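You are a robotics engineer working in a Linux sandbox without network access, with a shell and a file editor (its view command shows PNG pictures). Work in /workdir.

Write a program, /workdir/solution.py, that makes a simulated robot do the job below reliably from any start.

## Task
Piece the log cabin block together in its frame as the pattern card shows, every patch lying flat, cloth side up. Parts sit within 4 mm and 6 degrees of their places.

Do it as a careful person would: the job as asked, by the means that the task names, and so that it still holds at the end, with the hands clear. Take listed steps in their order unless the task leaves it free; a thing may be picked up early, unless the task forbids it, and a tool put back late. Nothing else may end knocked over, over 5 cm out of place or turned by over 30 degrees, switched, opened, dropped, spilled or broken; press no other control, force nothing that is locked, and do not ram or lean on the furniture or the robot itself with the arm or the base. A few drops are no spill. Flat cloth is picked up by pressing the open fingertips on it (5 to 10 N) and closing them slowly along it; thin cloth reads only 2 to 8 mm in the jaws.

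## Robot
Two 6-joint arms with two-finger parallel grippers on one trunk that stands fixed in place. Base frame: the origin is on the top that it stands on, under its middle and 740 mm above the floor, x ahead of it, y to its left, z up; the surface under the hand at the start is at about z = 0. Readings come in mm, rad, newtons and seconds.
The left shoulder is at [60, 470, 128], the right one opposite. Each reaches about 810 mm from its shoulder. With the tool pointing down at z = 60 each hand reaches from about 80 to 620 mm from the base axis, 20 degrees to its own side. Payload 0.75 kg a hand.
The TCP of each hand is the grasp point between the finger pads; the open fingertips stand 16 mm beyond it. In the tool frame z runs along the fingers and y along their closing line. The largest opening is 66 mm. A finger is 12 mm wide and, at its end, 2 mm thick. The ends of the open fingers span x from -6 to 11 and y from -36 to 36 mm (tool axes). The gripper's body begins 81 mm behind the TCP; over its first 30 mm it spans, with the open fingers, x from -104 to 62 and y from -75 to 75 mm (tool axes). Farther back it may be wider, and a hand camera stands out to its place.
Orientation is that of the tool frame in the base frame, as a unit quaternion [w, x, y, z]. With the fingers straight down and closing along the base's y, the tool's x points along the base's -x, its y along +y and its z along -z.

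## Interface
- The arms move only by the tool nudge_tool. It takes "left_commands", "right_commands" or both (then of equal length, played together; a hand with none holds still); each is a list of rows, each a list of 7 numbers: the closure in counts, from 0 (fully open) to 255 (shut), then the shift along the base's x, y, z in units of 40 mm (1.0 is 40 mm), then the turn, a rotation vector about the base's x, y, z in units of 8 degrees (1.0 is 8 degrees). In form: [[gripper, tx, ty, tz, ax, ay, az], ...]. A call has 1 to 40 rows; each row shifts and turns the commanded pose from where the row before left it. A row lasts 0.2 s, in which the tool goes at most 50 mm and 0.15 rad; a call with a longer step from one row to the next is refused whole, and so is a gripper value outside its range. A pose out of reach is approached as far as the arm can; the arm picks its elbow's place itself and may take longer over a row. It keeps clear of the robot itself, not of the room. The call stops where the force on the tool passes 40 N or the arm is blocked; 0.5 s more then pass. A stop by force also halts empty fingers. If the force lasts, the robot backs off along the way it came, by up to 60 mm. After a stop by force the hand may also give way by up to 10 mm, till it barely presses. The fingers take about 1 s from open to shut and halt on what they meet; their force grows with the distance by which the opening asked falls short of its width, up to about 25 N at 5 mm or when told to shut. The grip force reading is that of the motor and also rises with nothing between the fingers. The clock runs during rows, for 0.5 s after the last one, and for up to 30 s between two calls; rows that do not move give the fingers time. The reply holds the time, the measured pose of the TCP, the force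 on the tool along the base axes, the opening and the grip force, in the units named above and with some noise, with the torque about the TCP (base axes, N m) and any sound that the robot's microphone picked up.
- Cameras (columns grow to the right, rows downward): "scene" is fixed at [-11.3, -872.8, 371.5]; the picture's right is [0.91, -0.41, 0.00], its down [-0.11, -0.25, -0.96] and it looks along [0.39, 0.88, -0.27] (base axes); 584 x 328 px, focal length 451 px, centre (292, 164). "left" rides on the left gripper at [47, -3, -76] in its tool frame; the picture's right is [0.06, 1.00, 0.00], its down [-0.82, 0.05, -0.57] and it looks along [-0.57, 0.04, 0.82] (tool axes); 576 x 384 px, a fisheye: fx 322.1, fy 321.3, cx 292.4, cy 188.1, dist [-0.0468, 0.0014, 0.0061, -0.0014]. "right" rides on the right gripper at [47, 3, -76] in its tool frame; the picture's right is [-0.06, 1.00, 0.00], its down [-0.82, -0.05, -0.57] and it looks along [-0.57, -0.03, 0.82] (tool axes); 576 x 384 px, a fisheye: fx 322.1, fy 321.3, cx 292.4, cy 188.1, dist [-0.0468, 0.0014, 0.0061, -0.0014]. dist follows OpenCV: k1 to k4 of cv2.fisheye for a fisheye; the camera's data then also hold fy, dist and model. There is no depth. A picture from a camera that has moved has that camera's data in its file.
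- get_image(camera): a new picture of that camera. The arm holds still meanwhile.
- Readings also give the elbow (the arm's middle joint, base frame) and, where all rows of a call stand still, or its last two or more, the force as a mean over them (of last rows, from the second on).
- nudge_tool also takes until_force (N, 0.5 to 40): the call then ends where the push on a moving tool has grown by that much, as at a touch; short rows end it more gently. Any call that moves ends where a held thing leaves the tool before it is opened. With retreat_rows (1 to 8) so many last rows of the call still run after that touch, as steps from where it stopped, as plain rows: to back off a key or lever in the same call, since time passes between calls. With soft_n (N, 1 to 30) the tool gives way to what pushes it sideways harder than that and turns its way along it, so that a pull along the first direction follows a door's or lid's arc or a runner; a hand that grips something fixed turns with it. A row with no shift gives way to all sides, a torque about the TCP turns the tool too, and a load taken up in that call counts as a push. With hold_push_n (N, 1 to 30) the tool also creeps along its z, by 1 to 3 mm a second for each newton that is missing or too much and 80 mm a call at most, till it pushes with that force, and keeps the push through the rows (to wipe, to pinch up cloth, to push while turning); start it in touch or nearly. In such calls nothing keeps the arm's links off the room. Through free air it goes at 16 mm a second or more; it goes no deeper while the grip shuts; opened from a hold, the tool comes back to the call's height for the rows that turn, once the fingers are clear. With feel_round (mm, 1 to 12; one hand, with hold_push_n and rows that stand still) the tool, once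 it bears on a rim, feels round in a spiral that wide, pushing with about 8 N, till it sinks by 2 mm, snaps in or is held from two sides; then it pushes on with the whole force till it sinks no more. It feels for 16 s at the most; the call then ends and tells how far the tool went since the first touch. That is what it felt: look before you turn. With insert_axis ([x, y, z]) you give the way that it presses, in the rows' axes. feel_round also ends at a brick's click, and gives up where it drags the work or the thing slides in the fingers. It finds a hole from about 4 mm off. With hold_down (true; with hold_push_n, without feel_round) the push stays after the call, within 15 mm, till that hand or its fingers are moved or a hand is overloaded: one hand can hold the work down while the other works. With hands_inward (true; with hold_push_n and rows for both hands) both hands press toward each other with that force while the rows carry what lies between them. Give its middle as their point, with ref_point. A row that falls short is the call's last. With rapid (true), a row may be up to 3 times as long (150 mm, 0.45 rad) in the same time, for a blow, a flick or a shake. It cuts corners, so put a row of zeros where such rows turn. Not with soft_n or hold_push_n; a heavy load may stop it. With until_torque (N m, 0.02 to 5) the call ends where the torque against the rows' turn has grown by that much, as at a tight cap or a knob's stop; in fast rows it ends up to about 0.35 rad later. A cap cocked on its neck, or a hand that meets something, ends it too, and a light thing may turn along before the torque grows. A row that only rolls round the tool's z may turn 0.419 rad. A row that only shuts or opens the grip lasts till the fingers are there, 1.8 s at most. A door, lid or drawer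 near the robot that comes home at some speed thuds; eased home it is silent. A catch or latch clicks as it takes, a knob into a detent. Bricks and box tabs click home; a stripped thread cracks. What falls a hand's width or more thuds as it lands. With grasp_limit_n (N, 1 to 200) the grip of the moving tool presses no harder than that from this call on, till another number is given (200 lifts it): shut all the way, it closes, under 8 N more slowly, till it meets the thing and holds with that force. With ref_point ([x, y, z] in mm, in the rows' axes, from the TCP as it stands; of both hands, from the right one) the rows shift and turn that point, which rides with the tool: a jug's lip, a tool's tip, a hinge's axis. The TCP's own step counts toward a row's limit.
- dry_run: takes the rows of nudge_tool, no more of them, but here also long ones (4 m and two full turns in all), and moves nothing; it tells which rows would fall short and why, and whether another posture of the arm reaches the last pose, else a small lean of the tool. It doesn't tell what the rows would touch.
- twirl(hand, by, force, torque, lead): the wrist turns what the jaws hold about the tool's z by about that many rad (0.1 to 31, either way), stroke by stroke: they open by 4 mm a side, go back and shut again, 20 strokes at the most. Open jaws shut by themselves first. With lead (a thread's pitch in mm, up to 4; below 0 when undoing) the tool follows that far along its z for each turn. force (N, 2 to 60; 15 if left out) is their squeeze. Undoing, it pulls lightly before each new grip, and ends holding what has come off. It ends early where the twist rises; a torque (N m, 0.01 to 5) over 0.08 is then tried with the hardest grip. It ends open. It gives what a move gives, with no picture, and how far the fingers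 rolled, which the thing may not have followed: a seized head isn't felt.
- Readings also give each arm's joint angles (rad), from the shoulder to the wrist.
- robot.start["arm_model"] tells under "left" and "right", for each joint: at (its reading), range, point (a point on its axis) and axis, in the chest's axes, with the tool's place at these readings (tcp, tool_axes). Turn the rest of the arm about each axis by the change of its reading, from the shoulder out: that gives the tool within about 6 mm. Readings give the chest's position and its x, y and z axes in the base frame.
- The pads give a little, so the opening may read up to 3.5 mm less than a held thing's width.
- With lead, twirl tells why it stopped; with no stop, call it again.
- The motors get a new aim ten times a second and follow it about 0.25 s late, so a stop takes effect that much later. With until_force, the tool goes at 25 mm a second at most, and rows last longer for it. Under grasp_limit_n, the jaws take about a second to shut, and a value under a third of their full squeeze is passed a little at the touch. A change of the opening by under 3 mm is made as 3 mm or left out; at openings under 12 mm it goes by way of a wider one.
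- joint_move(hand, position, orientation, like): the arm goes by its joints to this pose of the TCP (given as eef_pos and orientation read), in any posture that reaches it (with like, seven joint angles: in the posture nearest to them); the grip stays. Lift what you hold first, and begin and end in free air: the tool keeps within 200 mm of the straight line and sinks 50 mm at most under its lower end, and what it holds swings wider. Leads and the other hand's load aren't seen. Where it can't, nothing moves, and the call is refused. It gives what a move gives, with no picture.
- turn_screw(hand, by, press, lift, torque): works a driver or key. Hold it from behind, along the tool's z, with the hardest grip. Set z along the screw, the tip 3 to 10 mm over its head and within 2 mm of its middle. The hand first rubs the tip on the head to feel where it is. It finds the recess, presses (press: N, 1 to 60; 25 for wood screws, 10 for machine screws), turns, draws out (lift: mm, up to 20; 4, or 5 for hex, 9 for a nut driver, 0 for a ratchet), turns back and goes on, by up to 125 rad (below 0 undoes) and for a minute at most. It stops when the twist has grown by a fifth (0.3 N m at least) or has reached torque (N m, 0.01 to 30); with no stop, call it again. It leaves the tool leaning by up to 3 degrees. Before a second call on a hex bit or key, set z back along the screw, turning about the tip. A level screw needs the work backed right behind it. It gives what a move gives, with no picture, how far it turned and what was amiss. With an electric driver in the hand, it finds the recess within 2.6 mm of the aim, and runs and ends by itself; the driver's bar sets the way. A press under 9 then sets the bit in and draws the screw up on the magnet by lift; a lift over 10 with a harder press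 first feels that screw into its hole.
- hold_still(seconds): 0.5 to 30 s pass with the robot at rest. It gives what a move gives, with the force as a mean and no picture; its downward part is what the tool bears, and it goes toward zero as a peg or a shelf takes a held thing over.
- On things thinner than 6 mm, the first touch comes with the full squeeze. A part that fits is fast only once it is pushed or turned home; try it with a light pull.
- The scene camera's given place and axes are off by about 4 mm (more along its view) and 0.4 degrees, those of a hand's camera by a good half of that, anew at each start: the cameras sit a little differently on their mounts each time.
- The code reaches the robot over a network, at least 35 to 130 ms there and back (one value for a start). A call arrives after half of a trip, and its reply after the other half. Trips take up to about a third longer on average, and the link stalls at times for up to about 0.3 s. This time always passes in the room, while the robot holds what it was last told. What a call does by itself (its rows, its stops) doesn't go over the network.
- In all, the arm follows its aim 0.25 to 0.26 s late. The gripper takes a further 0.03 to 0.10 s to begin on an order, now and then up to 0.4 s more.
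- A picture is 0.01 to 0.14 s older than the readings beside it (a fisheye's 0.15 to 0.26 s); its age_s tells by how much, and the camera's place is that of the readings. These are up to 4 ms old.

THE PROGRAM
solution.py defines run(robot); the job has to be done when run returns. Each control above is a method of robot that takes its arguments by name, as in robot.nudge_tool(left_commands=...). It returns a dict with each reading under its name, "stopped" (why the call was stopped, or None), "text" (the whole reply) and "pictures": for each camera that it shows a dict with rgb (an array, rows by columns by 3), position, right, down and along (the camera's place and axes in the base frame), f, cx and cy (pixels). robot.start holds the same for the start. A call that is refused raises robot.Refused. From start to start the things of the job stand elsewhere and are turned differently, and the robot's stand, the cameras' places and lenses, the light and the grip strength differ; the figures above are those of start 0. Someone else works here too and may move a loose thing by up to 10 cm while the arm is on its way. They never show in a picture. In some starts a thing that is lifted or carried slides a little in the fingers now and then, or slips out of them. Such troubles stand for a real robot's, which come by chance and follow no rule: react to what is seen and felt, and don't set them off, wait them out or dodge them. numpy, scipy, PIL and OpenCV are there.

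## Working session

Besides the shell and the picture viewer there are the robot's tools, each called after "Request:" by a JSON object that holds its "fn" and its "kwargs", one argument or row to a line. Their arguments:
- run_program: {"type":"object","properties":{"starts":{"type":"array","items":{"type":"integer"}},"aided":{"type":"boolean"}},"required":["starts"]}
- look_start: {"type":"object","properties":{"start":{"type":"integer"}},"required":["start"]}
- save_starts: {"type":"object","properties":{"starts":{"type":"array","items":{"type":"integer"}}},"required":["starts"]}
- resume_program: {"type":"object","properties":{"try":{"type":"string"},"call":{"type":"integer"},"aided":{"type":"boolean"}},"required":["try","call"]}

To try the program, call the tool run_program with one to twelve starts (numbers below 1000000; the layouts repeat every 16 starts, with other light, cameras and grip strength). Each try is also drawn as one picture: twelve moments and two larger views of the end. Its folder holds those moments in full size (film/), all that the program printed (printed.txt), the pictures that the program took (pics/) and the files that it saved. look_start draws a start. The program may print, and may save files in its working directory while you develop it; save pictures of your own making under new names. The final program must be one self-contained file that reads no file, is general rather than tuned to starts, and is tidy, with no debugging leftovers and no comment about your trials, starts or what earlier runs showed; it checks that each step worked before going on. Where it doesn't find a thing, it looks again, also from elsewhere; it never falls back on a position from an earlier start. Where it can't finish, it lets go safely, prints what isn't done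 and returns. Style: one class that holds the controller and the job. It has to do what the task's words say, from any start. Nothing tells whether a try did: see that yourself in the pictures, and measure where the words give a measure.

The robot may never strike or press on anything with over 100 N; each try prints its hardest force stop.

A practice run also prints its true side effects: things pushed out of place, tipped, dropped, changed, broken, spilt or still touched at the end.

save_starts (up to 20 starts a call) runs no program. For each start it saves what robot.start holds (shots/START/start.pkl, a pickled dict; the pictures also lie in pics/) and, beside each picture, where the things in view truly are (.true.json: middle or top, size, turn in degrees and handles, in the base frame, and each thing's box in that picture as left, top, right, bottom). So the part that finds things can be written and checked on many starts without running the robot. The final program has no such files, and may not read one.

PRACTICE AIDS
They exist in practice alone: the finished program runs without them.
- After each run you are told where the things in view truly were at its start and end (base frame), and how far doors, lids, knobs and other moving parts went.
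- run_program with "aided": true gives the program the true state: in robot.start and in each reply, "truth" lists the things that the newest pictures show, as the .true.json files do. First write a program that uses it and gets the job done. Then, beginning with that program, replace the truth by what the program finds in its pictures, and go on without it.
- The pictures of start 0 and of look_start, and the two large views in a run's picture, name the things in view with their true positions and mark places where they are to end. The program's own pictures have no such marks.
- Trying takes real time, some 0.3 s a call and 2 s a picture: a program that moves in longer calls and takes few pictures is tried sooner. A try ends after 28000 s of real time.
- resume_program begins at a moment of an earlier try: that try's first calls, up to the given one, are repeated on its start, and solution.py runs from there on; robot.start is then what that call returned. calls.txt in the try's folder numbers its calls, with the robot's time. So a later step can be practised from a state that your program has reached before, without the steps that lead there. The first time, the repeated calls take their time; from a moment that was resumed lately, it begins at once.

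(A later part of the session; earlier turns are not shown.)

```bash
cd /workdir; cat src/c_see.py
```

```text
    # ------------------------------------------------------------------ seeing

    def boxes(self, change=None):
        """The scene as coloured boxes, under a trial change of the filter's state."""
        def box(pose, half, colour, body=None, origin=None):
            return SimpleNamespace(pose=pose, half=np.array(half), colour=colour, body=body, origin=origin,
                                   side=SIDE_SHADE * np.array(getattr(body, "cloth", colour)))

        if change is None:
            change = np.zeros(len(self.doubt))
        scene = [box((np.array([0, 0, -5.0]), np.eye(3)), (3000, 3000, 5), TABLE_COLOUR)]
        if self.card is not None:
            scene.append(box(self.card, CARD_HALF, PAPER_COLOUR))
        if self.frame.pose is not None:
            frame = shifted(self.frame.pose, change[self.frame.index])
            for quarter in range(4):
                axes = about_z(quarter * np.pi / 2)
                rim = compose(frame, (axes @ [(INNER + OUTER) / 2, 0, THICK / 2], axes))
                half = np.array([(OUTER - INNER) / 2, OUTER, THICK / 2]) - BEVEL
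                scene.append(box(rim, half, RIM_COLOUR, self.frame, frame[0]))
            scene.append(box(frame, (INNER + 0.3, INNER + 0.3, FLOOR), FLOOR_COLOUR, self.frame, frame[0]))
        for patch in self.patches:
            if patch.pose is not None:
                pose, arm = shifted(patch.pose, change[patch.index]), patch.holder
                if arm:
                    pose = compose(tool_pose(arm, arm.joints, arm.errors + change[arm.index]), pose)
                scene.append(box(pose, patch.half - BEVEL, patch.colour, patch, pose[0]))
        return scene

    def put(self, body, pose, doubt):
        """Give a body a fresh pose, with the spread of each of its six figures."""
        body.pose = pose
        self.doubt[body.index] = self.doubt[:, body.index] = 0
        self.loosen(body, doubt)

    def loosen(self, body, doubt):
        """Let a body shift and turn by this much more, along and about its own axes."""
        spread = np.kron(np.eye(2), body.pose[1]) * doubt
        self.doubt[body.index, body.index] += spread @ spread.T

    def pose_of(self, patch):
        return compose(self.tool(patch.holder), patch.pose) if patch.holder else patch.pose

    @staticmethod
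    def forget(patch, place):
        """All that is known of a patch now is that it should lie near this place."""
        patch.hints, patch.pose = [SimpleNamespace(cost=0, place=place)], None
        if patch.holder:
            patch.holder.load = patch.holder = None

    def lose(self, patch, why):
        self.forget(patch, self.pose_of(patch)[0])
        raise Trouble(f"the {patch.name} patch {why}")

    def snap(self, arm):
        """A new picture from the arm's camera, with the fingers masked and the exposure."""
        time.sleep(0.2)
        picture = self.robot.get_image(camera=arm.name)["pictures"][arm.name]
        self.refine_joints(arm, compose(camera_of(picture), invert(arm.mount)))
        kept = np.exp(-np.abs(arm.joints - arm.last_look).sum() / 0.8 - 0.02)
        local = slice(arm.index.start + LOCAL.start, arm.index.stop)
        arm.errors[LOCAL] *= kept
        self.doubt[local] *= kept
        self.doubt[:, local] *= kept
        self.doubt[local, local] += np.diag(ARM_DOUBT[LOCAL] ** 2 * (1 - kept ** 2))
        arm.last_look = arm.joints
        view = SimpleNamespace(arm=arm, lens=picture, joints=arm.joints, hidden=self.finger_mask(arm, arm.opening),
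                               image=cv2.GaussianBlur(picture["rgb"].astype(np.float32), (0, 0), 0.6))
        boxes, pixels, first, on_top = self.faces(view)
        level = on_top & np.array([abs(box.pose[1][2, 2]) > 0.8 for box in boxes])[first]
        ratios = sample(view.image, pixels) / np.array([box.colour for box in boxes])[first]
        view.table = np.median(ratios[level] if level.any() else ratios, axis=0)
        return view

    @staticmethod
    def finger_mask(arm, opening):
        lens = arm.lens
        rows, columns = np.indices(lens["rgb"].shape[:2])
        mask = (np.hypot(columns - lens["cx"], rows - lens["cy"]) > 335).astype(np.uint8)
        outline = np.linspace(FINGER, np.roll(FINGER, -1, 0), 8, axis=1).reshape(-1, 3)
        for side in (-1, 1):
            points = (outline + [0, opening / 2, 0]) * [1, side, 1]
            pixels = project(lens, shifted(arm.mount, arm.errors[MOUNT]), points)
            cv2.fillPoly(mask, [pixels.round().astype(np.int32)], 1)
        return cv2.dilate(mask, np.ones((11, 11), np.uint8))

    @staticmethod
    def camera(view):
        return camera_pose(view.arm, view.joints, view.arm.errors)

    def faces(self, view):
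        """For a grid of free pixels, the box that each should show and whether its top."""
        pixels = np.argwhere(view.hidden[::6, ::6] == 0)[:, ::-1] * 6.0
        boxes, camera = self.boxes(), self.camera(view)
        first, on_top, distance = cast(camera[0], rays(view.lens, camera, pixels), boxes)
        near = distance < 1.8 * np.quantile(distance, 0.3)
        return boxes, pixels[near], first[near], on_top[near]

    def find_fingertips(self, view):
        """Learn from the open fingertips' outline how the camera sits on the hand."""
        arm, spans = view.arm, np.linspace(0.15, 0.85, 20)
        edges = TIP_EDGES[:, :1] + spans[:, None] * (TIP_EDGES[:, 1:] - TIP_EDGES[:, :1])
        edges = edges.reshape(-1, 5, 3) + [0, arm.opening / 2, 0]
        points = np.concatenate([edges[:, ::-1], edges * [1, -1, 1]])
        due = np.array([np.tile(share * view.table, (len(points), 1)) for share in (0.2, 1)])
        mount, prior = np.zeros(6), np.diag(ARM_DOUBT[MOUNT] ** -2.0)
        for spread in (8, 5, 3, 2, 1.5, 1):
            camera = shifted(arm.mount, mount)
            pixels = project(view.lens, camera, points)
            offsets, likeness, _ = colour_steps(view.image, 0 * view.hidden, pixels, due,
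                                                np.ones(due.shape[:2], bool), 20)
            miss, trust = nearest_steps(offsets, likeness, np.full(len(points), spread))
            slopes = -self.edge_slopes(view, camera, points[:, 2], normals_of(pixels), camera[0])
            weighted = slopes.T * trust / spread ** 2
            sureness = weighted @ slopes + prior
            mount += np.linalg.solve(sureness, weighted @ miss - prior @ mount)
        if trust.mean() < 0.6:
            return False
        index = slice(arm.index.start + MOUNT.start, arm.index.start + MOUNT.stop)
        arm.errors[MOUNT], self.doubt[index, index] = mount, np.linalg.inv(sureness)
        return True

    @staticmethod
    def edge_slopes(view, camera, points, normals, origins):
        """How edge points move across their edges in the picture as their body shifts and turns."""
        steps = (project(view.lens, camera, points[:, None] + 0.01 * np.eye(3))
                 - project(view.lens, camera, points)[:, None])
        slopes = np.einsum("nic,nc->ni", steps, normals) / 0.01
        return np.c_[slopes, np.cross(points - origins, slopes)]

    def outline(self, view, camera, boxes):
        """The edge stretches in plain sight, with the colours due on their two sides."""
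        drawn = [(i, *edge_stretches(tuple(box.half))) for i, box in enumerate(boxes) if box.body]
        owner = np.concatenate([np.full(len(edges), i) for i, _, edges in drawn])
        edge = np.concatenate([edges for _, _, edges in drawn])
        local = np.concatenate([stretches[:, 2] for _, stretches, _ in drawn])
        points = np.concatenate([carry(boxes[i].pose, stretches) for i, stretches, _ in drawn])
        pixels = project(view.lens, camera, points)
        distance = np.linalg.norm(points[:, 2] - camera[0], axis=1)
        clear = cast(camera[0], (points[:, 2] - camera[0]) / distance[:, None], boxes)[2] > distance - 0.5
        colours, due, shaded = np.array([(box.side, box.colour) for box in boxes]) * view.table, [], []
        for side in (-1.5, 1.5):
            beside = rays(view.lens, camera, pixels[:, 2] + side * normals_of(pixels))
            first, on_top, _ = cast(camera[0], beside, boxes)
            due.append(np.minimum(colours[first, on_top.astype(int)], 255))
            shaded.append(~on_top)
        contrast = np.linalg.norm(due[1] - due[0], axis=1)
        inside = ((pixels[:, 2] > 3) & (pixels[:, 2] < np.subtract(view.hidden.shape[::-1], 4))).all(1)
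        keep = clear & inside & (contrast > 8) & (np.linalg.norm(pixels[:, 4] - pixels[:, 0], axis=1) > 3)
        return SimpleNamespace(owner=owner[keep], edge=edge[keep], local=local[keep], pixels=pixels[keep],
                               due=np.array(due)[:, keep], shaded=np.array(shaded)[:, keep],
                               contrast=contrast[keep], normals=normals_of(pixels[keep]))

    def predict(self, view, outline, change, arm_twists):
        """How far the stretches have moved under a change of state, and their slopes to it."""
        arm, boxes = view.arm, self.boxes(change)
        camera = camera_pose(arm, view.joints, arm.errors + change[arm.index])
        owners = [boxes[i] for i in outline.owner]
        points = np.array([carry(box.pose, local) for box, local in zip(owners, outline.local)])
        moved = ((project(view.lens, camera, points) - outline.pixels[:, 2]) * outline.normals).sum(1)
        own = self.edge_slopes(view, camera, points, outline.normals, np.array([box.origin for box in owners]))
        slopes = np.zeros((len(points), len(change)))
        slopes[:, arm.index] = -np.c_[own[:, :3], np.cross(points - camera[0], own[:, :3])] @ arm_twists
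        for i in np.unique(outline.owner):
            body, rows = boxes[i].body, outline.owner == i
            if body.holder:
                slopes[rows, arm.index] = 0
                own[rows] = own[rows] @ np.kron(np.eye(2), self.tool(body.holder)[1])
            slopes[rows, body.index] = own[rows]
        return moved, slopes, np.linalg.norm(own[:, :3], axis=1)

    def match(self, view, frame_guess=None):
        """Fit the scene's edges to a picture, from coarse to fine; nothing is kept yet."""
        arm, change, unit = view.arm, np.zeros(len(self.doubt)), np.eye(len(self.doubt))
        if frame_guess is not None:
            change[self.frame.index] = frame_guess
        arm_twists = twists(lambda errors: camera_pose(arm, view.joints, errors), arm.errors)
        for stage in itertools.count(0 if frame_guess is None else 1):
            boxes, camera = self.boxes(change), camera_pose(arm, view.joints, arm.errors + change[arm.index])
            outline = self.outline(view, camera, boxes)
            if len(outline.owner) < 3:
                return SimpleNamespace(change=0 * change, doubt=self.doubt, support={}, share=0)
            _, slopes, scale = self.predict(view, outline, change, arm_twists)
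            unsure = np.minimum(np.sqrt(((slopes @ self.doubt) * slopes).sum(1)), 24) * 0.55 ** stage
            offsets, likeness, seen = colour_steps(view.image, view.hidden, outline.pixels, outline.due,
                                                   outline.shaded, int(2.5 * unsure.max()) + 5)
            bias = 0.25 ** 2 + (scale * np.where(outline.edge % 2, 0.25, 0.7)) ** 2
            edge = 8 * outline.owner + outline.edge
            for share in (1, 0.8, 0.65):
                moved, slopes, _ = self.predict(view, outline, change, arm_twists)
                spread = np.sqrt(0.8 + 2 * bias + (share * unsure) ** 2)
                miss, trust = nearest_steps(offsets - moved[:, None], likeness, spread)
                fellows = np.bincount(edge, trust)[edge]
                weighted = slopes.T * trust / (0.15 + bias * fellows / 2 + (share * unsure) ** 2)
                doubt = np.linalg.solve(unit + self.doubt @ weighted @ slopes, self.doubt)
                change = doubt @ (weighted @ (miss + slopes @ change))
            if stage and unsure.max() < 0.8:
                weights = seen * np.minimum(outline.contrast / 50, 1)
                return SimpleNamespace(change=change, doubt=(doubt + doubt.T) / 2, view=view,
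                                       outline=outline, trust=trust, seen=seen, miss=miss, moved=moved,  # DEV
                                       share=trust @ weights / (weights.sum() + 0.5),
                                       support=self.support(boxes, outline, trust, weights))

    @staticmethod
    def support(boxes, outline, trust, weights):
        """For each body in sight, the share that was found of each long side and each end."""
        names = np.array([boxes[i].body.name for i in outline.owner])
        support = {}
        for name in set(names[weights > 0]):
            sides = [weights * (names == name) * (outline.edge // 2 == side) for side in range(4)]
            support[name] = [side @ trust / side.sum() if side.sum() > 0.9 else None for side in sides]
        return support

    @staticmethod
    def confirms(fit, body, ends=True):
        """Whether a body's long sides and ends, so far as they are in sight, were found."""
        sides = fit.support.get(body.name, [])[:4 if ends else 2]
        pairs = [[share for share in pair if share is not None] for pair in (sides[:2], sides[2:])]
        return any(pairs) and all(max(pair) > 0.5 for pair in pairs if pair)

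    def keep(self, fit):
        """Take a fit over as the filter's new state."""
        for arm in self.arms:
            arm.errors = arm.errors + fit.change[arm.index]
        for body in [self.frame, *self.patches]:
            if body.pose is not None:
                body.pose = shifted(body.pose, fit.change[body.index])
        self.doubt = fit.doubt
        return fit

    def look(self, arm, patch=None, share=0.4):
        """Learn from a new picture and give its fit, if this share of its edges and the patch are found."""
        fit = self.match(self.snap(arm))
        return self.keep(fit) if fit.share > share and (patch is None or self.confirms(fit, patch)) else None

    def print_belies(self, view, patch):
        """Whether the print on a patch's top, or the lack of it, shows another face to be up."""
        along, across = (patch.half[:2] - (2, 4)).astype(int)
        top = np.dstack(np.meshgrid(range(-along, along + 1), range(-across, across + 1), patch.half[2] - BEVEL[2]))
        pixels = project(view.lens, self.camera(view), carry(patch.pose, top))
        colours = sample(view.image, pixels)
        spoilt = sample(view.hidden, pixels, borderValue=1) | (colours[..., 1] > 245)
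        clear = cv2.dilate(spoilt, np.ones((3, 11), np.uint8), borderValue=1) == 0
        if clear.sum() < 80:
            return False
        light = cv2.GaussianBlur(log_colour(colours).mean(-1), (0, 0), 0.9)
        ripple = np.quantile(np.abs(light - cv2.blur(light, (9, 1)))[clear], 0.7)
        return ripple < 0.007 if patch.up == "cloth" else ripple > 0.01

    def face(self, arms, points, distance, heading=None, slant=0.2):
        """Turn one arm's camera on some points, as near as may be at this heading and slant from plumb."""
        points, choices = np.atleast_2d(points), []
        for arm, yaw, lean, share, gaze in itertools.product(
                arms, np.radians(range(0, 360, 15)), np.radians(range(-30, 50, 10)), (1, 0.8), GAZES[:len(points)]):
            axes = tool_axes(yaw, lean)
            pose = (points.mean(0) - axes @ (share * distance * gaze + arm.mount[0]), axes)
            joints = joints_for(arm, pose)
            if joints is not None and carry(pose, HAND_HULL)[:, 2].min() > CARRY_HEIGHT:
                pixels = project(arm.lens, compose(pose, arm.mount), points)
                cost = (3 * abs(np.arccos(-(axes @ gaze)[2]) - slant) + 2 * (1 - share)
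                        + 0.5 * self.strain(arm, pose, 30) + 0.2 * np.abs(joints - arm.joints).max()
                        + (0 if heading is None else abs(wrap(yaw - heading, 2 * np.pi)))
                        + 1.5 * (arm is not self.active) + 5 * sample(arm.blind, pixels, borderValue=1).mean())
                choices.append((cost, arm, joints))
        cost, arm, joints = min(choices, key=lambda choice: choice[0], default=(np.inf, None, None))
        if cost == np.inf:
            raise Trouble(f"no camera can face {points.mean(0).round()}")
        self.take_turn(arm)
        arm.grip = 0
        self.travel(arm, joints)
        return arm
```

```bash
cd /workdir; cat src/d_find.py
```

```text
    # ----------------------------------------------------------------- finding

    def overhead(self, view, height):
        """The picture laid out on a level plane: its places, their colours and which are in sight."""
        camera = self.camera(view)
        grid = GRAIN * (np.indices((SPAN, SPAN))[::-1].transpose(1, 2, 0) - (SPAN - 1) / 2)
        places = np.dstack([camera[0][:2] + grid, np.full((SPAN, SPAN), height)])
        pixels = project(view.lens, camera, places)
        seen = sample(view.hidden, pixels, borderValue=1) == 0
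        seen &= np.linalg.norm(grid, axis=-1) < min(1.4 * (camera[0][2] - height), GRAIN * SPAN / 2)
        return places, sample(cv2.GaussianBlur(view.image, (0, 0), 0.7), pixels), seen

    def sight_frame(self, view):
        """How well a square of dark bars stands out in a picture, and its pose."""
        places, colours, seen = self.overhead(view, THICK)
        beside, middle = round((OUTER - INNER) / GRAIN) + 3, round((OUTER + INNER) / 2 / GRAIN)
        sightings = []
        for yaw in np.radians(range(-45, 45, 3)):
            light, score = turned(log_colour(colours).mean(-1), yaw), 0
            for across in np.eye(2, dtype=int):
                ridge = np.minimum(moved_by(light, *beside * across), moved_by(light, *-beside * across)) - light
                ridge = np.clip(ridge / 0.4, 0, 1) * turned(seen, yaw)
                bars = np.sqrt(np.abs(cv2.blur(ridge, tuple(np.where(across, 3, 2 * middle).tolist()))))
                score = score + (moved_by(bars, *middle * across) + moved_by(bars, *-middle * across)) / 4
            place = turned(places, yaw).reshape(-1, 3)[score.argmax()]
            sightings.append((score.max(), (place * [1.0, 1, 0], about_z(yaw))))
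        return min(sightings, key=lambda sighting: -sighting[0])

    def on_bracket(self, places):
        near, far = np.sort(np.abs(carry(invert(self.frame.pose), places)[:, :2])).T
        return (near > BRACKET[0]) & (far > OUTER) & (far < BRACKET[1])

    def taken(self, view, places, colours):
        """From 0 to 1: how surely these places show a known thing, or have no room for a patch."""
        origin, boxes = self.camera(view)[0], self.boxes()
        first, _, distance = cast(origin, places - origin, boxes)
        due = np.array([box.colour for box in boxes])[first] * view.table
        standing = np.array([box.body is not None and box.colour is not FLOOR_COLOUR for box in boxes])[first]
        foot = np.min([np.hypot(*(places - arm.shoulder)[:, :2].T) for arm in self.arms], axis=0) < FOOT
        no_room = (distance < 1 + 12 / (origin[2] - places[:, 2])) | foot | (np.abs(places[:, 1]) > TABLE_REACH)
        return np.max([no_room, 0.5 * standing * (1 - unlikeness(colours, due)), 0.3 * self.on_bracket(places)], axis=0)

    def sight_patches(self, view, patches, height, bias=None):
        """For each patch, how unlike its top the likeliest place at this height is, and the pose."""
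        places, colours, seen = self.overhead(view, height - BEVEL[2])
        seen = cv2.erode(seen.astype(np.uint8), cv2.getStructuringElement(cv2.MORPH_ELLIPSE, (11, 11))) > 0
        flanks = [round(patch.half[1] / GRAIN) for patch in patches]
        wrong = np.zeros((len(patches), SPAN, SPAN), np.float32)
        if seen.any():
            taken = self.taken(view, places[seen], cv2.blur(colours, (6, 6))[seen])
            for i, (patch, flank) in enumerate(zip(patches, flanks)):
                inner = cv2.blur(colours, (2 * flank - 4,) * 2)[seen]
                wrong[i, seen] = 2 * np.maximum(unlikeness(inner, patch.colour * view.table), taken)
            wrong[:, seen] += bias(places[seen]) if bias else 0
        best = [(np.inf, None)] * len(patches)
        for yaw in np.radians(range(0, 180, 4)):
            image, visible, steps = turned(colours, yaw), turned(seen, yaw) > 0.99, []
            for band, across in (((9, 1), (0, 1)), ((1, 7), (1, 0))):
                mean = log_colour(cv2.blur(image, band))
                step = moved_by(mean, *across) - moved_by(mean, *np.negative(across))
                steps.append(np.sqrt(np.einsum("ijc,ijc->ij", step, step)))
            for i, (patch, flank) in enumerate(zip(patches, flanks)):
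                due = float(np.clip(0.5 * np.linalg.norm(np.log(patch.colour)), 0.06, 0.12))
                side, end = (cv2.exp(step / -due) for step in steps)
                cells = turned(wrong[i], yaw) + 0.6 * (moved_by(side, 0, flank) + moved_by(side, 0, -flank))
                cells[~visible] = 1.5
                middles = range(5 - 5 * patch.cells, 5 * patch.cells, 10)
                cost = sum(moved_by(cells, middle) for middle in middles) / patch.cells
                for middle, outward in ((middles[0], -5), (middles[-1], 5)):
                    cost += moved_by(np.where(visible, 0.5 * moved_by(end, outward), 0.4), middle)
                if cost.min() < best[i][0]:
                    x, y, _ = turned(places, yaw).reshape(-1, 3)[cost.argmin()]
                    best[i] = cost.min(), lying(patch, x, y, yaw, max(0, height - 2 * patch.half[2]))
        return best

    def sight_card(self, view, feet):
        """Among cards standing at these places (x, y, yaw), the one most like a log cabin block."""
        camera, image = self.camera(view), cv2.blur(view.image, (7, 7))
        across = np.add.outer(range(-3, 4), (-0.33, 0.33)).ravel()
        cells = np.array(list(itertools.product(across, across, (0,))))
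        points = cells * DRAWING_CELL + np.r_[DRAWING_AT, 0]
        cards = [compose((np.array([x, y, 0]), about_z(yaw) @ about_y(-CARD_SLOPE)), (CARD_HALF * [1, 0, 0], np.eye(3)))
                 for x, y, yaw in feet]
        pixels = project(view.lens, camera, np.array([carry(card, points) for card in cards]))
        hidden = sample(view.hidden, pixels, borderValue=1) > 0
        costs = np.array([np.where(hidden, 0.6, sample(unlikeness(image, patch.colour * view.table), pixels))
                          for patch in self.patches])
        best = SimpleNamespace(cost=np.inf)
        for quarter, sense in itertools.product(range(4), (-1, 1)):
            slots = log_cabin(quarter, sense)
            covers = [(np.abs((cells * PITCH - [x, y, 0]) @ about_z(yaw)) < patch.half).all(1)
                      for (x, y, yaw), patch in zip(slots, self.patches)]
            fits = costs @ np.array(covers, np.float32).T
            twins = [np.flatnonzero([patch.cells == length for patch in self.patches]) for length in range(1, 8)]
            choices = [np.array([fits[order, :, twin].sum(0) for order in (twin, twin[::-1])]) for twin in twins]
            total = sum(choice.min(0) for choice in choices) / len(cells)
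            i = total.argmin()
            if total[i] < best.cost:
                order = np.concatenate([twin[::1 - 2 * choice[:, i].argmin()] for twin, choice in zip(twins, choices)])
                best = SimpleNamespace(cost=total[i], foot=feet[i], card=cards[i], hidden=hidden[i].mean(),
                                       slots=[slots[k] for k in order])
        return best

    def find_frame(self, arm):
        for heading, (x, y) in itertools.product((-1.0, 0.7), ((350, 0), (350, 140), (350, -140), (220, 0))):
            score, pose = self.sight_frame(self.snap(self.face([arm], np.array([x, y, 0]), 380, heading, 0.3)))
            if score > 0.55:
                return self.put(self.frame, pose, (40, 40, 0.1, 0.001, 0.001, 0.2))
        raise Trouble("the frame is not found")

    def calibrate(self, arm):
        """Learn the arm's errors from views all round the frame; returns the table's colour in its camera."""
        side, is_first = np.sign(arm.shoulder[1]), self.frame.pose is None
        for start in (-1.0, -0.3, -1.7, 1.2):
            arm.errors = AS_READ.copy()
            self.doubt[arm.index] = self.doubt[:, arm.index] = 0
            self.doubt[arm.index, arm.index] = np.diag(ARM_DOUBT ** 2)
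            if is_first:
                self.find_frame(arm)
            view = self.snap(self.face([arm], self.frame.pose[0], 380, side * start, 0.3))
            if self.find_fingertips(view):
                guess = twist_to(self.frame.pose, self.sight_frame(view)[1])
                guess[5] = wrap(guess[5], np.pi / 2)
                fits = [self.match(view, guess + [x, y, 0, 0, 0, 0]) for x in (0, -14, 14) for y in (0, -14, 14)]
                best = max(fits, key=lambda fit: fit.share)
                if best.share > 0.6:
                    self.keep(best)
                    fits = [self.look(self.face([arm], self.frame.pose[0], 300, side * heading, slant), share=0.65)
                            for heading, slant in ((0.7, 0.3), (-2.6, 0.4), (2.1, 0.0))]
                    if fits.count(None) < 2:
                        return view.table
        raise Trouble(f"the {arm.name} camera's pictures do not fit the frame")

    def read_card(self, arm, table):
        """Find the pattern card behind the frame, and read each patch's slot from its drawing."""
        def best_card(point, feet):
            view = self.snap(self.face([arm], point, 430, 0, 0.9))
            view.table = table
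            foot = self.sight_card(view, feet).foot
            near = itertools.product(range(-12, 13, 3), range(-12, 13, 3), np.radians(range(-6, 7, 2)))
            return self.sight_card(view, foot + np.array(list(near)))

        for ahead, aside in itertools.product((300, 220), (0, 150, -150)):
            x, y, _ = self.frame.pose[0] + [ahead, aside, 0]
            feet = list(itertools.product(np.arange(x - 220, x + 60, 12), np.arange(y - 220, y + 220, 12),
                                          np.radians(range(-24, 25, 8))))
            best = best_card(np.array([x, y + DRAWING_AT[1], 100]), feet)
            if best.cost < 0.55 and best.hidden > 0.03:
                best = best_card(carry(best.card, np.r_[DRAWING_AT, 0]), feet)
            if best.cost < 0.35 and best.hidden < 0.2:
                self.card = best.card
                for patch, slot in zip(self.patches, best.slots):
                    patch.slot = slot
                return
        raise Trouble("the pattern card is not found")

    @staticmethod
    def freedom(patch):
        """How a patch that has fallen or been pushed may be off, in its own axes."""
        return np.array([3, 3, 4, 0.2, 5 / patch.half[0], min(0.15, 3 / patch.half[0])])

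    def scan(self, point):
        """Look at a point; take up the patches that show plainly, and note the others' likely places."""
        missing = [patch for patch in reversed(self.patches) if patch.pose is None]
        if not missing:
            return
        view = self.snap(self.face(self.arms, point, 380))
        for patch, (cost, pose) in zip(missing, self.sight_patches(view, missing, THICK)):
            patch.hints.append(SimpleNamespace(cost=cost, place=pose[0]))
            if cost < 0.3 and self.heights(pose[0][None], patch)[0] < THICK / 2:
                self.put(patch, pose, 3 * RESTING)
        fit = self.match(view)
        mistaken = [patch for patch in missing if patch.pose is not None and not self.confirms(fit, patch)]
        for patch in mistaken:
            patch.pose = None
        self.keep(self.match(view) if mistaken else fit)

    def guesses(self, view, patch, point, ruled_out=()):
        """For each way up, the likeliest first: how unlike the patch the best place near a point is, and the pose."""
        def bias(places):
            cost = np.hypot(*(places - point)[:, :2].T) / 500
            for pose in ruled_out:
                cost += (np.abs(carry(invert(pose), places))[:, :2] < (patch.half[0] + 5, 12)).all(1)
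            return cost

        def afloat(form, pose):
            under = self.heights(carry(pose, np.outer(np.linspace(-1, 1, 15), form.half * [1, 0, 0])), patch)
            return abs(pose[0][2] - form.half[2] - max(under[7], (under[:7].max() + under[8:].max()) / 2))

        forms = [SimpleNamespace(cells=patch.cells, **shape(patch, up)) for up in ("cloth", "side", "wood")]
        sightings = [self.sight_patches(view, forms, base + THICK, bias) for base in (0, FLOOR, 17, FLOOR + THICK)]
        guesses = [min((SimpleNamespace(cost=cost + 0.04 * max(0, afloat(form, pose) - 3), up=form.up, pose=pose)
                        for cost, pose in options), key=by_cost) for form, *options in zip(forms, *sightings)]
        return sorted(guesses, key=by_cost)

    def identify(self, patch, point, heading):
        """Look closely at what may be a patch, and try each way up that it seems to lie."""
        view = self.snap(self.face(self.arms, point, 200 + patch.half[0], heading))
        for guess in self.guesses(view, patch, point):
            if guess.cost < 1.3 and patch.pose is None:
                vars(patch).update(shape(patch, guess.up))
                self.put(patch, spun(guess.pose, np.pi * (guess.pose[1][:, 0] @ patch.roll_axis < 0)), 0)
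                with reported():
                    self.measure(patch)
        return patch.pose is not None

    def find(self, patch):
        """Search for a patch where it was or seemed to be, then all over the table, and from other sides."""
        hints = [(hint.place, 320, 1.6) for hint in sorted(patch.hints, key=by_cost)[:3]]
        for veer, limit in ((0.0, 0.9), (2.1, 1.4), (-2.1, 1.4)):
            ruled_out = []
            for point, distance, most in hints + [(station, 380, limit) for station in STATIONS]:
                view = self.snap(self.face(self.arms, point, distance, veer or None))
                for _ in range(3):
                    guess = self.guesses(view, patch, point, ruled_out)[0]
                    if guess.cost > most:
                        break
                    if self.identify(patch, guess.pose[0], wrap(yaw_of(guess.pose[1]), np.pi) + veer):
                        return
                    ruled_out.append(guess.pose)
        patch.tries += 8
        raise Trouble(f"the {patch.name} patch is not found")

    def flat_pose(self, patch):
        """The patch's pose if it lies flat on what is under its middle, else None."""
        position, axes = patch.pose
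        flat = lying(patch, *position[:2], yaw_of(axes), self.heights(position[None], patch)[0])
        ends = corners(patch.half)
        return flat if np.abs(carry(patch.pose, ends) - carry(flat, ends))[:, 2].max() < 4 else None

    @staticmethod
    def rim_of(patch):
        """Points round a patch's top, with a margin."""
        rim = np.array(list(itertools.product(np.linspace(-1, 1, 5), (-1, 1), (1,))))
        return carry(patch.pose, rim * (patch.half + [6, 6, 0]))

    def measure(self, patch):
        """Look at a patch from where the hand is and from other sides, to learn how it lies."""
        self.loosen(patch, self.freedom(patch))
        self.look(self.active, patch)
        heading, found = heading_of(self.tool(self.active)), 0
        for step in (2.3, -2.3, 0):
            arm = self.face(self.arms, self.rim_of(patch), 150 + 1.3 * patch.half[0], heading + step, 0.45)
            fit = self.look(arm, patch)
            if fit and not self.print_belies(fit.view, patch):
                flat, found = self.flat_pose(patch), found + 1
                if flat is not None:
                    rows = np.arange(len(self.doubt))[patch.index][2:5]
                    gain = self.doubt[:, rows] @ np.linalg.inv(self.doubt[np.ix_(rows, rows)]
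                                                               + np.diag(RESTING[2:5] ** 2))
                    self.keep(SimpleNamespace(change=gain @ twist_to(patch.pose, flat)[2:5],
                                              doubt=self.doubt - gain @ self.doubt[rows]))
                if flat is not None or found == 2:
                    patch.unsure = False
                    return
        self.lose(patch, "is not where it should be")
```

```bash
cd /workdir; cat src/e_job.py
```

```text
    # ---------------------------------------------------------------- planning

    def heights(self, points, without):
        """The height of whatever lies at these places, one patch left out."""
        above = np.r_[points[:, :2].mean(0), 1e5]
        directions = np.c_[points[:, :2], np.full(len(points), THICK)] - above
        directions /= np.linalg.norm(directions, axis=1, keepdims=True)
        boxes = [box for box in self.boxes() if box.body is not without]
        heights = above[2] + directions[:, 2] * cast(above, directions, boxes)[2]
        return heights + BEVEL[2] * (heights > FLOOR + 2)

    def finger_room(self, pose, opening, patch):
        """How far the hand, from shut on a patch to this opening, keeps above everything else."""
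        section = [(y, TIP[2]) for y in np.linspace(patch.half[1] + 0.5, opening / 2 + 3, 6)]
        section += [(opening / 2 + 3 + up / 2, TIP[2] - up) for up in (8, 16, 32)]
        points = [(x, y, z) for x in (-5, 0, 4, 8, 13) for y, z in section]
        points += [(x, opening / 2 + 30, -52) for x in (-28, 0, 28)]
        points = carry(pose, np.vstack([points, np.multiply(points, (1, -1, 1)), HAND_BODY]))
        return (points[:, 2] - self.heights(points, patch)).min()

    @staticmethod
    def holds(patch):
        """Ways to hold a patch: their cost, the opening and the tool's pose in the patch's axes."""
        alongs = [along for along in (0, -12, 12, -24, 24) if abs(along) < patch.half[0] - 12]
        grips = ((0, 19, GRIP_DEPTH), (1.5, 8, GRIP_DEPTH), (4, 8, GRIP_DEPTH - 3))
        for lean, along, (cost, play, depth) in itertools.product(np.radians(range(-25, 26, 5)), alongs, grips):
            axes = tool_axes(0, lean)
            tip = np.array([along, 0, patch.half[2] - depth + 2 * abs(np.sin(lean))])
            yield SimpleNamespace(cost=cost + (lean / 0.26) ** 2 + (along / 15) ** 2,
                                  opening=2 * patch.half[1] + play, pose=(tip - axes @ TIP, axes))

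    def effort(self, arm, patch, pose, hold, opening=None):
        """The strain of holding a patch so at a pose; with an opening, the fingers need room for it."""
        tool = compose(pose, hold.pose)
        strain = self.strain(arm, tool, 6)
        return np.inf if strain < np.inf and opening and self.finger_room(tool, opening, patch) < 1 else strain

    def stance(self, arm, patch, pose, hold, taking):
        """The least effort among a patch's look-alike turns at a pose, and that turn."""
        spins = np.arange(0, 2 * np.pi - 0.1, np.pi / 2 if patch.half[0] == patch.half[1] else np.pi)
        return min((self.effort(arm, patch, spun(pose, spin), hold, taking and hold.opening), spin) for spin in spins)

    def cheapest(self, arm, patch, start, goals):
        """For each goal, the arm's cheapest way to move the patch there from the start."""
        takes = [(hold, *self.stance(arm, patch, start, hold, start is patch.pose)) for hold in self.holds(patch)]
        takes.sort(key=lambda take: take[0].cost + take[1])
        for goal in goals:
            best = SimpleNamespace(cost=np.inf)
            for hold, strain, spin in takes:
                if hold.cost + strain >= best.cost or np.linalg.norm(goal[0] - arm.shoulder) > 700:
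                    break
                end_strain, end_spin = self.stance(arm, patch, goal, hold, False)
                if hold.cost + strain + end_strain < best.cost:
                    best = SimpleNamespace(cost=hold.cost + strain + end_strain, arm=arm, hold=hold, spin=spin,
                                           goal=spun(goal, end_spin), finish=self.lay)
            yield best

    def surroundings(self, patch, pose):
        """The heights under a patch at this pose and round it, as far as the fingers need room."""
        reach = patch.half[:2] + [9, 17]
        points = carry(pose, np.array(list(itertools.product(
            np.linspace(-reach[0], reach[0], 4 + 2 * patch.cells), np.linspace(-reach[1], reach[1], 5), (0,)))))
        return np.maximum(self.heights(points, patch), FLOOR * self.on_bracket(points))

    def free_spots(self, patch, xs, ys, yaws):
        """The poses among these at which the patch can be put down, on the table or the frame's floor."""
        for x, y, yaw in itertools.product(xs, ys, np.radians(yaws)):
            pose = lying(patch, x, y, yaw)
            heights = self.surroundings(patch, pose)
            if np.ptp(heights) < 1 and heights.max() < FLOOR + 1:
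                yield raised(pose, heights.mean())

    def shared_spots(self, patch):
        """Free spots between the two arms."""
        xs = self.frame.pose[0][0] + np.arange(-200, 161, 20)
        return list(self.free_spots(patch, xs, range(-140, 141, 20), (0, 60, 90, 120)))

    def slot_pose(self, patch):
        return compose(self.frame.pose, lying(patch, *patch.slot, FLOOR))

    def plan(self, patch):
        """A patch's next move: to its slot, or first to where the other arm can take it; or None."""
        slot = self.slot_pose(patch)
        moves = [next(self.cheapest(arm, patch, patch.pose, [slot])) for arm in self.arms]
        if min(move.cost for move in moves) > 3:
            spots = self.shared_spots(patch)
            onward = np.min([[move.cost for move in self.cheapest(arm, patch, slot, spots)]
                             for arm in self.arms], axis=0)
            for arm in self.arms:
                for move, rest in zip(self.cheapest(arm, patch, patch.pose, spots), onward):
                    move.cost, move.finish = move.cost + rest + 3, self.set_down
                    moves.append(move)
        best = min(moves, key=by_cost)
        return best if best.cost < np.inf else None

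    @staticmethod
    def drawn_back(tilted, distance):
        return tilted[0] + distance * tilted[1][:, 2] * [1, 1, 0] / np.sin(ROLL), tilted[1]

    def plan_roll(self, patch):
        """The move that stands a patch on an edge, its side at +y turning to the top; or None."""
        tilt = turn([ROLL, 0, 0])
        edge = (np.array([0, 0, np.abs(tilt[2]) @ patch.half - patch.half[2]]), tilt)
        best = SimpleNamespace(cost=np.inf)
        for arm in self.arms:
            ys = arm.shoulder[1] * np.linspace(0.4, 1.2, 7)
            goals = [compose(spot, edge) for spot in self.free_spots(patch, range(250, 501, 50), ys, range(0, 360, 30))]
            for spin in (0, np.pi):
                take, hold = min(((hold.cost + self.effort(arm, patch, spun(patch.pose, spin), hold, hold.opening), hold)
                                  for hold in self.holds(patch)), key=lambda take: take[0])
                for goal in goals:
                    cost = take + np.linalg.norm(goal[0] - patch.pose[0]) / 300
                    if cost < best.cost:
                        cost += max(self.effort(arm, patch, spun(pose, spin), hold, 2 * patch.half[1] + 2)
                                    for pose in (goal, self.drawn_back(goal, 24)))
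                    if cost < best.cost:
                        best = SimpleNamespace(cost=cost, arm=arm, hold=hold, spin=spin, goal=spun(goal, spin),
                                               finish=self.roll_over)
        return best if best.cost < np.inf else None

    def in_frame(self, pose):
        return compose(invert(self.frame.pose), pose)

    @staticmethod
    def outward(patch):
        """The step by which a patch is to lie outside its slot, to leave room in the middle."""
        place, half = np.array(patch.slot[:2]), np.abs(about_z(patch.slot[2]) @ patch.half)[:2]
        rounds = np.round(np.abs(place) / PITCH).astype(int)
        return np.sign(place) * np.take(OUTWARD, rounds) * (half < PITCH / 2)

    def way_in(self, patch, axes):
        """Where a patch goes down between its neighbours, and where it is then to lie."""
        place = np.array(patch.slot[:2])
        half = np.abs(about_z(patch.slot[2]) @ patch.half)[:2]
        low, high = half - INNER, INNER - half
        for other in self.patches:
            if other is not patch and other.pose is not None:
                points = carry(self.in_frame(other.pose), corners(other.half))[:, :2]
                first, last = points.min(0), points.max(0)
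                for axis, across in ((0, 1), (1, 0)):
                    if max(first[across] - place[across], place[across] - last[across]) < half[across] - 6:
                        if first[axis] + last[axis] < 2 * place[axis]:
                            low[axis] = max(low[axis], last[axis] + half[axis])
                        else:
                            high[axis] = min(high[axis], first[axis] - half[axis])
        home = place + self.outward(patch)
        yaw = np.pi / 2 * round((yaw_of(axes) - yaw_of(self.frame.pose[1])) / (np.pi / 2))
        poses = []
        for gap, stray in ((4.0, 4.0), (0.5, 2.2)):
            gap = np.minimum(gap, (high - low) / 2)
            x, y = np.clip(np.clip(home, low + gap, high - gap), place - stray, place + stray)
            poses.append(compose(self.frame.pose, lying(patch, x, y, yaw, FLOOR)))
        return poses

    def misplacement(self, patch):
        """How far a patch is shifted (in the frame's axes) and turned from its slot."""
        position, axes = self.in_frame(patch.pose)
        period = np.pi / 2 if patch.cells == 1 else np.pi
        return position[:2] - patch.slot[:2], abs(wrap(yaw_of(axes) - patch.slot[2], period))

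    def seated(self, patch):
        """Whether a patch is known to lie flat in its slot."""
        if patch.pose is None or patch.unsure or patch.holder or patch.up != "cloth":
            return False
        (shift, angle), flat = self.misplacement(patch), self.flat_pose(patch)
        return flat is not None and flat[0][2] < THICK + 1 and np.hypot(*shift) < 3.3 and angle < np.radians(4.5)

    def leaves_room(self, patch):
        """Whether a seated patch lies far enough out for those that are still to come inside it."""
        (shift, angle), outward = self.misplacement(patch), self.outward(patch)
        wanted = np.hypot(*outward)
        lack = wanted - shift @ outward / wanted + angle * patch.half[0] if wanted else 0
        return lack < 1.7 or patch.cells == 1 or patch.drags > 1 or any(
            self.seated(other) for other in self.patches if other.cells < patch.cells)

    # ---------------------------------------------------------------- handling

    def pick(self, patch, move):
        """Look at a patch closely, bring the fingers down round it and take it."""
        arm = move.arm

        def grip_pose(above):
            return compose(spun(patch.pose, move.spin), raised(move.hold.pose, above))

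        def check(doubt):
            self.loosen(patch, doubt * RESTING)
            if not self.look(arm, patch):
                self.lose(patch, "is not where it was")

        self.face([arm], patch.pose[0], 160 + patch.half[0], heading_of(grip_pose(0)), 0.5)
        check(2.0)
        arm.grip = self.closure(move.hold.opening)
        self.travel(arm, self.within_reach(arm, grip_pose(GRIP_DEPTH + 20)))
        check(0.7)
        margin = min(3, move.hold.opening / 2 - patch.half[1] - 2)
        self.settle(arm, grip_pose(GRIP_DEPTH + 6), 0.7 * margin, 3, tries=3)
        patch.unsure = True
        if not (self.settle(arm, grip_pose(0), 1.5, 0.7, tries=4) or self.settle(arm, grip_pose(0), 3, 1.8, tries=0)):
            raise Trouble(f"the fingers do not get down round the {patch.name} patch")
        self.set_opening(arm, 0)
        opening = arm.opening
        if abs(opening - 2 * patch.half[1] + 1.5) > 4:
            self.set_opening(arm, max(opening + 6, move.hold.opening))
            self.lose(patch, f"measures {opening} mm between the fingers")
        position, axes = compose(invert(self.tool(arm)), spun(patch.pose, move.spin))
        position[1] = 0
        self.put(patch, (position, about_y(np.arctan2(-axes[2, 0], axes[0, 0]))), (1, 0.6, 0.5, 0.02, 0.02, 0.015))
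        patch.holder, arm.load = arm, patch

    def watch(self, patch, doubt):
        """Measure how a patch sits in the fingers; it may have slid."""
        view, fits = self.snap(patch.holder), []
        for wider in (doubt, 4, 9):
            self.loosen(patch, wider * HELD)
            fits.append(self.match(view))
            if self.confirms(fits[-1], patch):
                return self.keep(fits[-1])
        if not self.confirms(fits[0], patch, ends=False):
            raise Trouble(f"the {patch.name} patch is not seen in the fingers")
        return self.keep(fits[0])

    @staticmethod
    def holding(patch, pose, lift):
        """The tool's pose that has the held patch so high over a pose."""
        return compose(raised(pose, lift), invert(patch.pose))

    def bring_over(self, patch, pose):
        lift = CARRY_HEIGHT - carry(pose, corners(patch.half))[:, 2].min()
        self.travel(patch.holder, self.within_reach(patch.holder, self.holding(patch, pose, lift)))

    def let_go(self, patch):
        """Open the fingers a little and draw them up."""
        arm, (position, axes) = patch.holder, self.pose_of(patch)
        patch.holder = arm.load = None
        self.put(patch, lying(patch, *position[:2], yaw_of(axes), self.heights(position[None], patch)[0]), RESTING)
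        self.set_opening(arm, 2 * patch.half[1] + 7)
        self.glide(arm, raised(self.tool(arm), 14))
        arm.grip = 0
        self.rise(arm)

    def set_down(self, patch, pose):
        """Put the held patch down at a free spot."""
        self.bring_over(patch, pose)
        self.settle(patch.holder, self.holding(patch, pose, 12), 3, 3, tries=2)
        self.settle(patch.holder, self.holding(patch, pose, 1.5), 3, 1.5, tries=2)
        self.let_go(patch)

    def roll_over(self, patch, pose):
        """Stand the held patch on its edge; as the hand draws back, the upper finger pushes it over."""
        arm = patch.holder
        self.bring_over(patch, pose)
        self.watch(patch, 2.0)
        self.settle(arm, self.holding(patch, pose, 8), 3, 2, tries=3)
        self.settle(arm, self.holding(patch, pose, 0), 3, 0.8, tries=3)
        steps = [self.holding(patch, self.drawn_back(pose, distance), -3) for distance in (0, 11, 24)]
        self.glide(arm, steps[0], learn=False)
        patch.roll_axis = np.cross([0, 0, 1], pose[1][:, 2])
        self.forget(patch, self.drawn_back(pose, 10)[0])
        self.set_opening(arm, 2 * patch.half[1] + 3)
        for step in steps[1:]:
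            self.glide(arm, step, learn=False)
        self.rise(arm)

    def lay(self, patch, goal):
        """Let the held patch into its slot: a long one with one end first, up to the wall there."""
        arm, slide = patch.holder, 2.5 * (patch.cells > 2)
        entry, rest = self.way_in(patch, goal[1])

        def tipped(end, along, lift, rise=0.0):
            pivot, axes = patch.half * [end, 0, -1], about_y(end * rise / (2 * patch.half[0]))
            return self.holding(patch, compose(entry, (pivot - axes @ pivot + [end * along, 0, 0], axes)), lift)

        end = min((1, -1), key=lambda end: self.strain(arm, tipped(end, 0, 0, THICK), 0))
        self.bring_over(patch, entry)
        for doubt, margin in ((2.0, 1.5), (0.8, 0.7)):
            self.watch(patch, doubt)
            entry, rest = self.way_in(patch, goal[1])
            self.settle(arm, tipped(end, -slide, THICK + 4), margin, 2, tries=5)
        lift = max(1.2, 1.5 - self.finger_room(self.holding(patch, rest, 0), WIDTH + 7, patch))
        if slide:
            for along, rise in ((-slide, THICK + 3 - lift), (slide, THICK + 3 - lift), (slide, 0)):
                self.glide(arm, tipped(end, along, lift, rise), learn=False)
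        else:
            self.settle(arm, tipped(end, 0, lift), 2.5, 2, tries=2)
        self.settle(arm, self.holding(patch, rest, lift), 0.7, 1.2, tries=4)
        self.let_go(patch)
        for other in self.patches:
            if self.seated(other):
                self.loosen(other, 0.5 * RESTING / [1, 1, 5, 1, 1, other.cells])

    def drag(self, patch, point, shift):
        """Press the shut fingertips on a patch's top and draw it along; it follows by about half."""
        def pressing(axes, step):
            return point - np.r_[shift / 2, 0] + step - axes @ TIP, axes

        options = [(self.strain(arm, pressing(axes, 0), 6) + (lean / 0.26) ** 2 + (arm is not self.active)
                    + 0.2 * abs(wrap(yaw - heading_of(self.tool(arm)), 2 * np.pi)), arm, axes)
                   for arm in self.arms for yaw in np.radians(range(0, 360, 30))
                   for lean in np.radians(range(-20, 21, 10)) for axes in [tool_axes(yaw, lean)]]
        cost, arm, axes = min(options, key=lambda option: option[0])
        if cost == np.inf:
            raise Trouble(f"no hand reaches the {patch.name} patch")
        self.take_turn(arm)
        self.travel(arm, self.within_reach(arm, pressing(axes, [0, 0, 35])))
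        self.look(arm)
        self.set_opening(arm, 0)
        self.settle(arm, pressing(axes, [0, 0, 5]), 1.5, 1.5, tries=3)
        patch.unsure, patch.drags = True, patch.drags + 1
        for step in ([0, 0, -4], np.r_[2 * shift, -4]):
            self.glide(arm, pressing(axes, step), learn=False)
        patch.pose = shifted(patch.pose, np.r_[0.8 * shift, 0, 0, 0, 0])
        self.glide(arm, raised(self.tool(arm), 12), learn=False)
        arm.grip = 0
        self.rise(arm)

    def ease_in(self, patch):
        """Draw a patch that lies a little off, or is caught on an edge, into its slot."""
        points = np.outer((0, -0.7, 0.7), [patch.half[0] - 13, 0, 0]) + [0, 0, THICK / 2]
        tops = carry(patch.pose, points)
        shifts = (carry(self.way_in(patch, patch.pose[1])[1], points) - tops)[:, :2]
        if self.flat_pose(patch) is None:
            downhill = patch.pose[1][:2, 2]
            return self.drag(patch, tops[0], shifts[0] + 2.5 * downhill / np.hypot(*downhill))
        worst = np.argmax(np.hypot(*shifts.T) + [1, 0, 0])
        self.drag(patch, tops[worst], shifts[worst])

    def ease_out(self, patch):
        """Draw a patch that the fingers cannot get round toward free room."""
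        def crowding(shift):
            pose = shifted(patch.pose, np.r_[1.5 * shift, 0, 0, 0, 0])
            far = min(np.linalg.norm(pose[0] - arm.shoulder * [1, 0.7, 0] - [260, 0, 0]) for arm in self.arms)
            return self.surroundings(patch, pose).sum() + far

        shift = min((about_z(angle)[:2, 0] * 12 for angle in np.radians(range(0, 360, 30))), key=crowding)
        self.drag(patch, carry(patch.pose, patch.half * [0, 0, 1]), shift)
```

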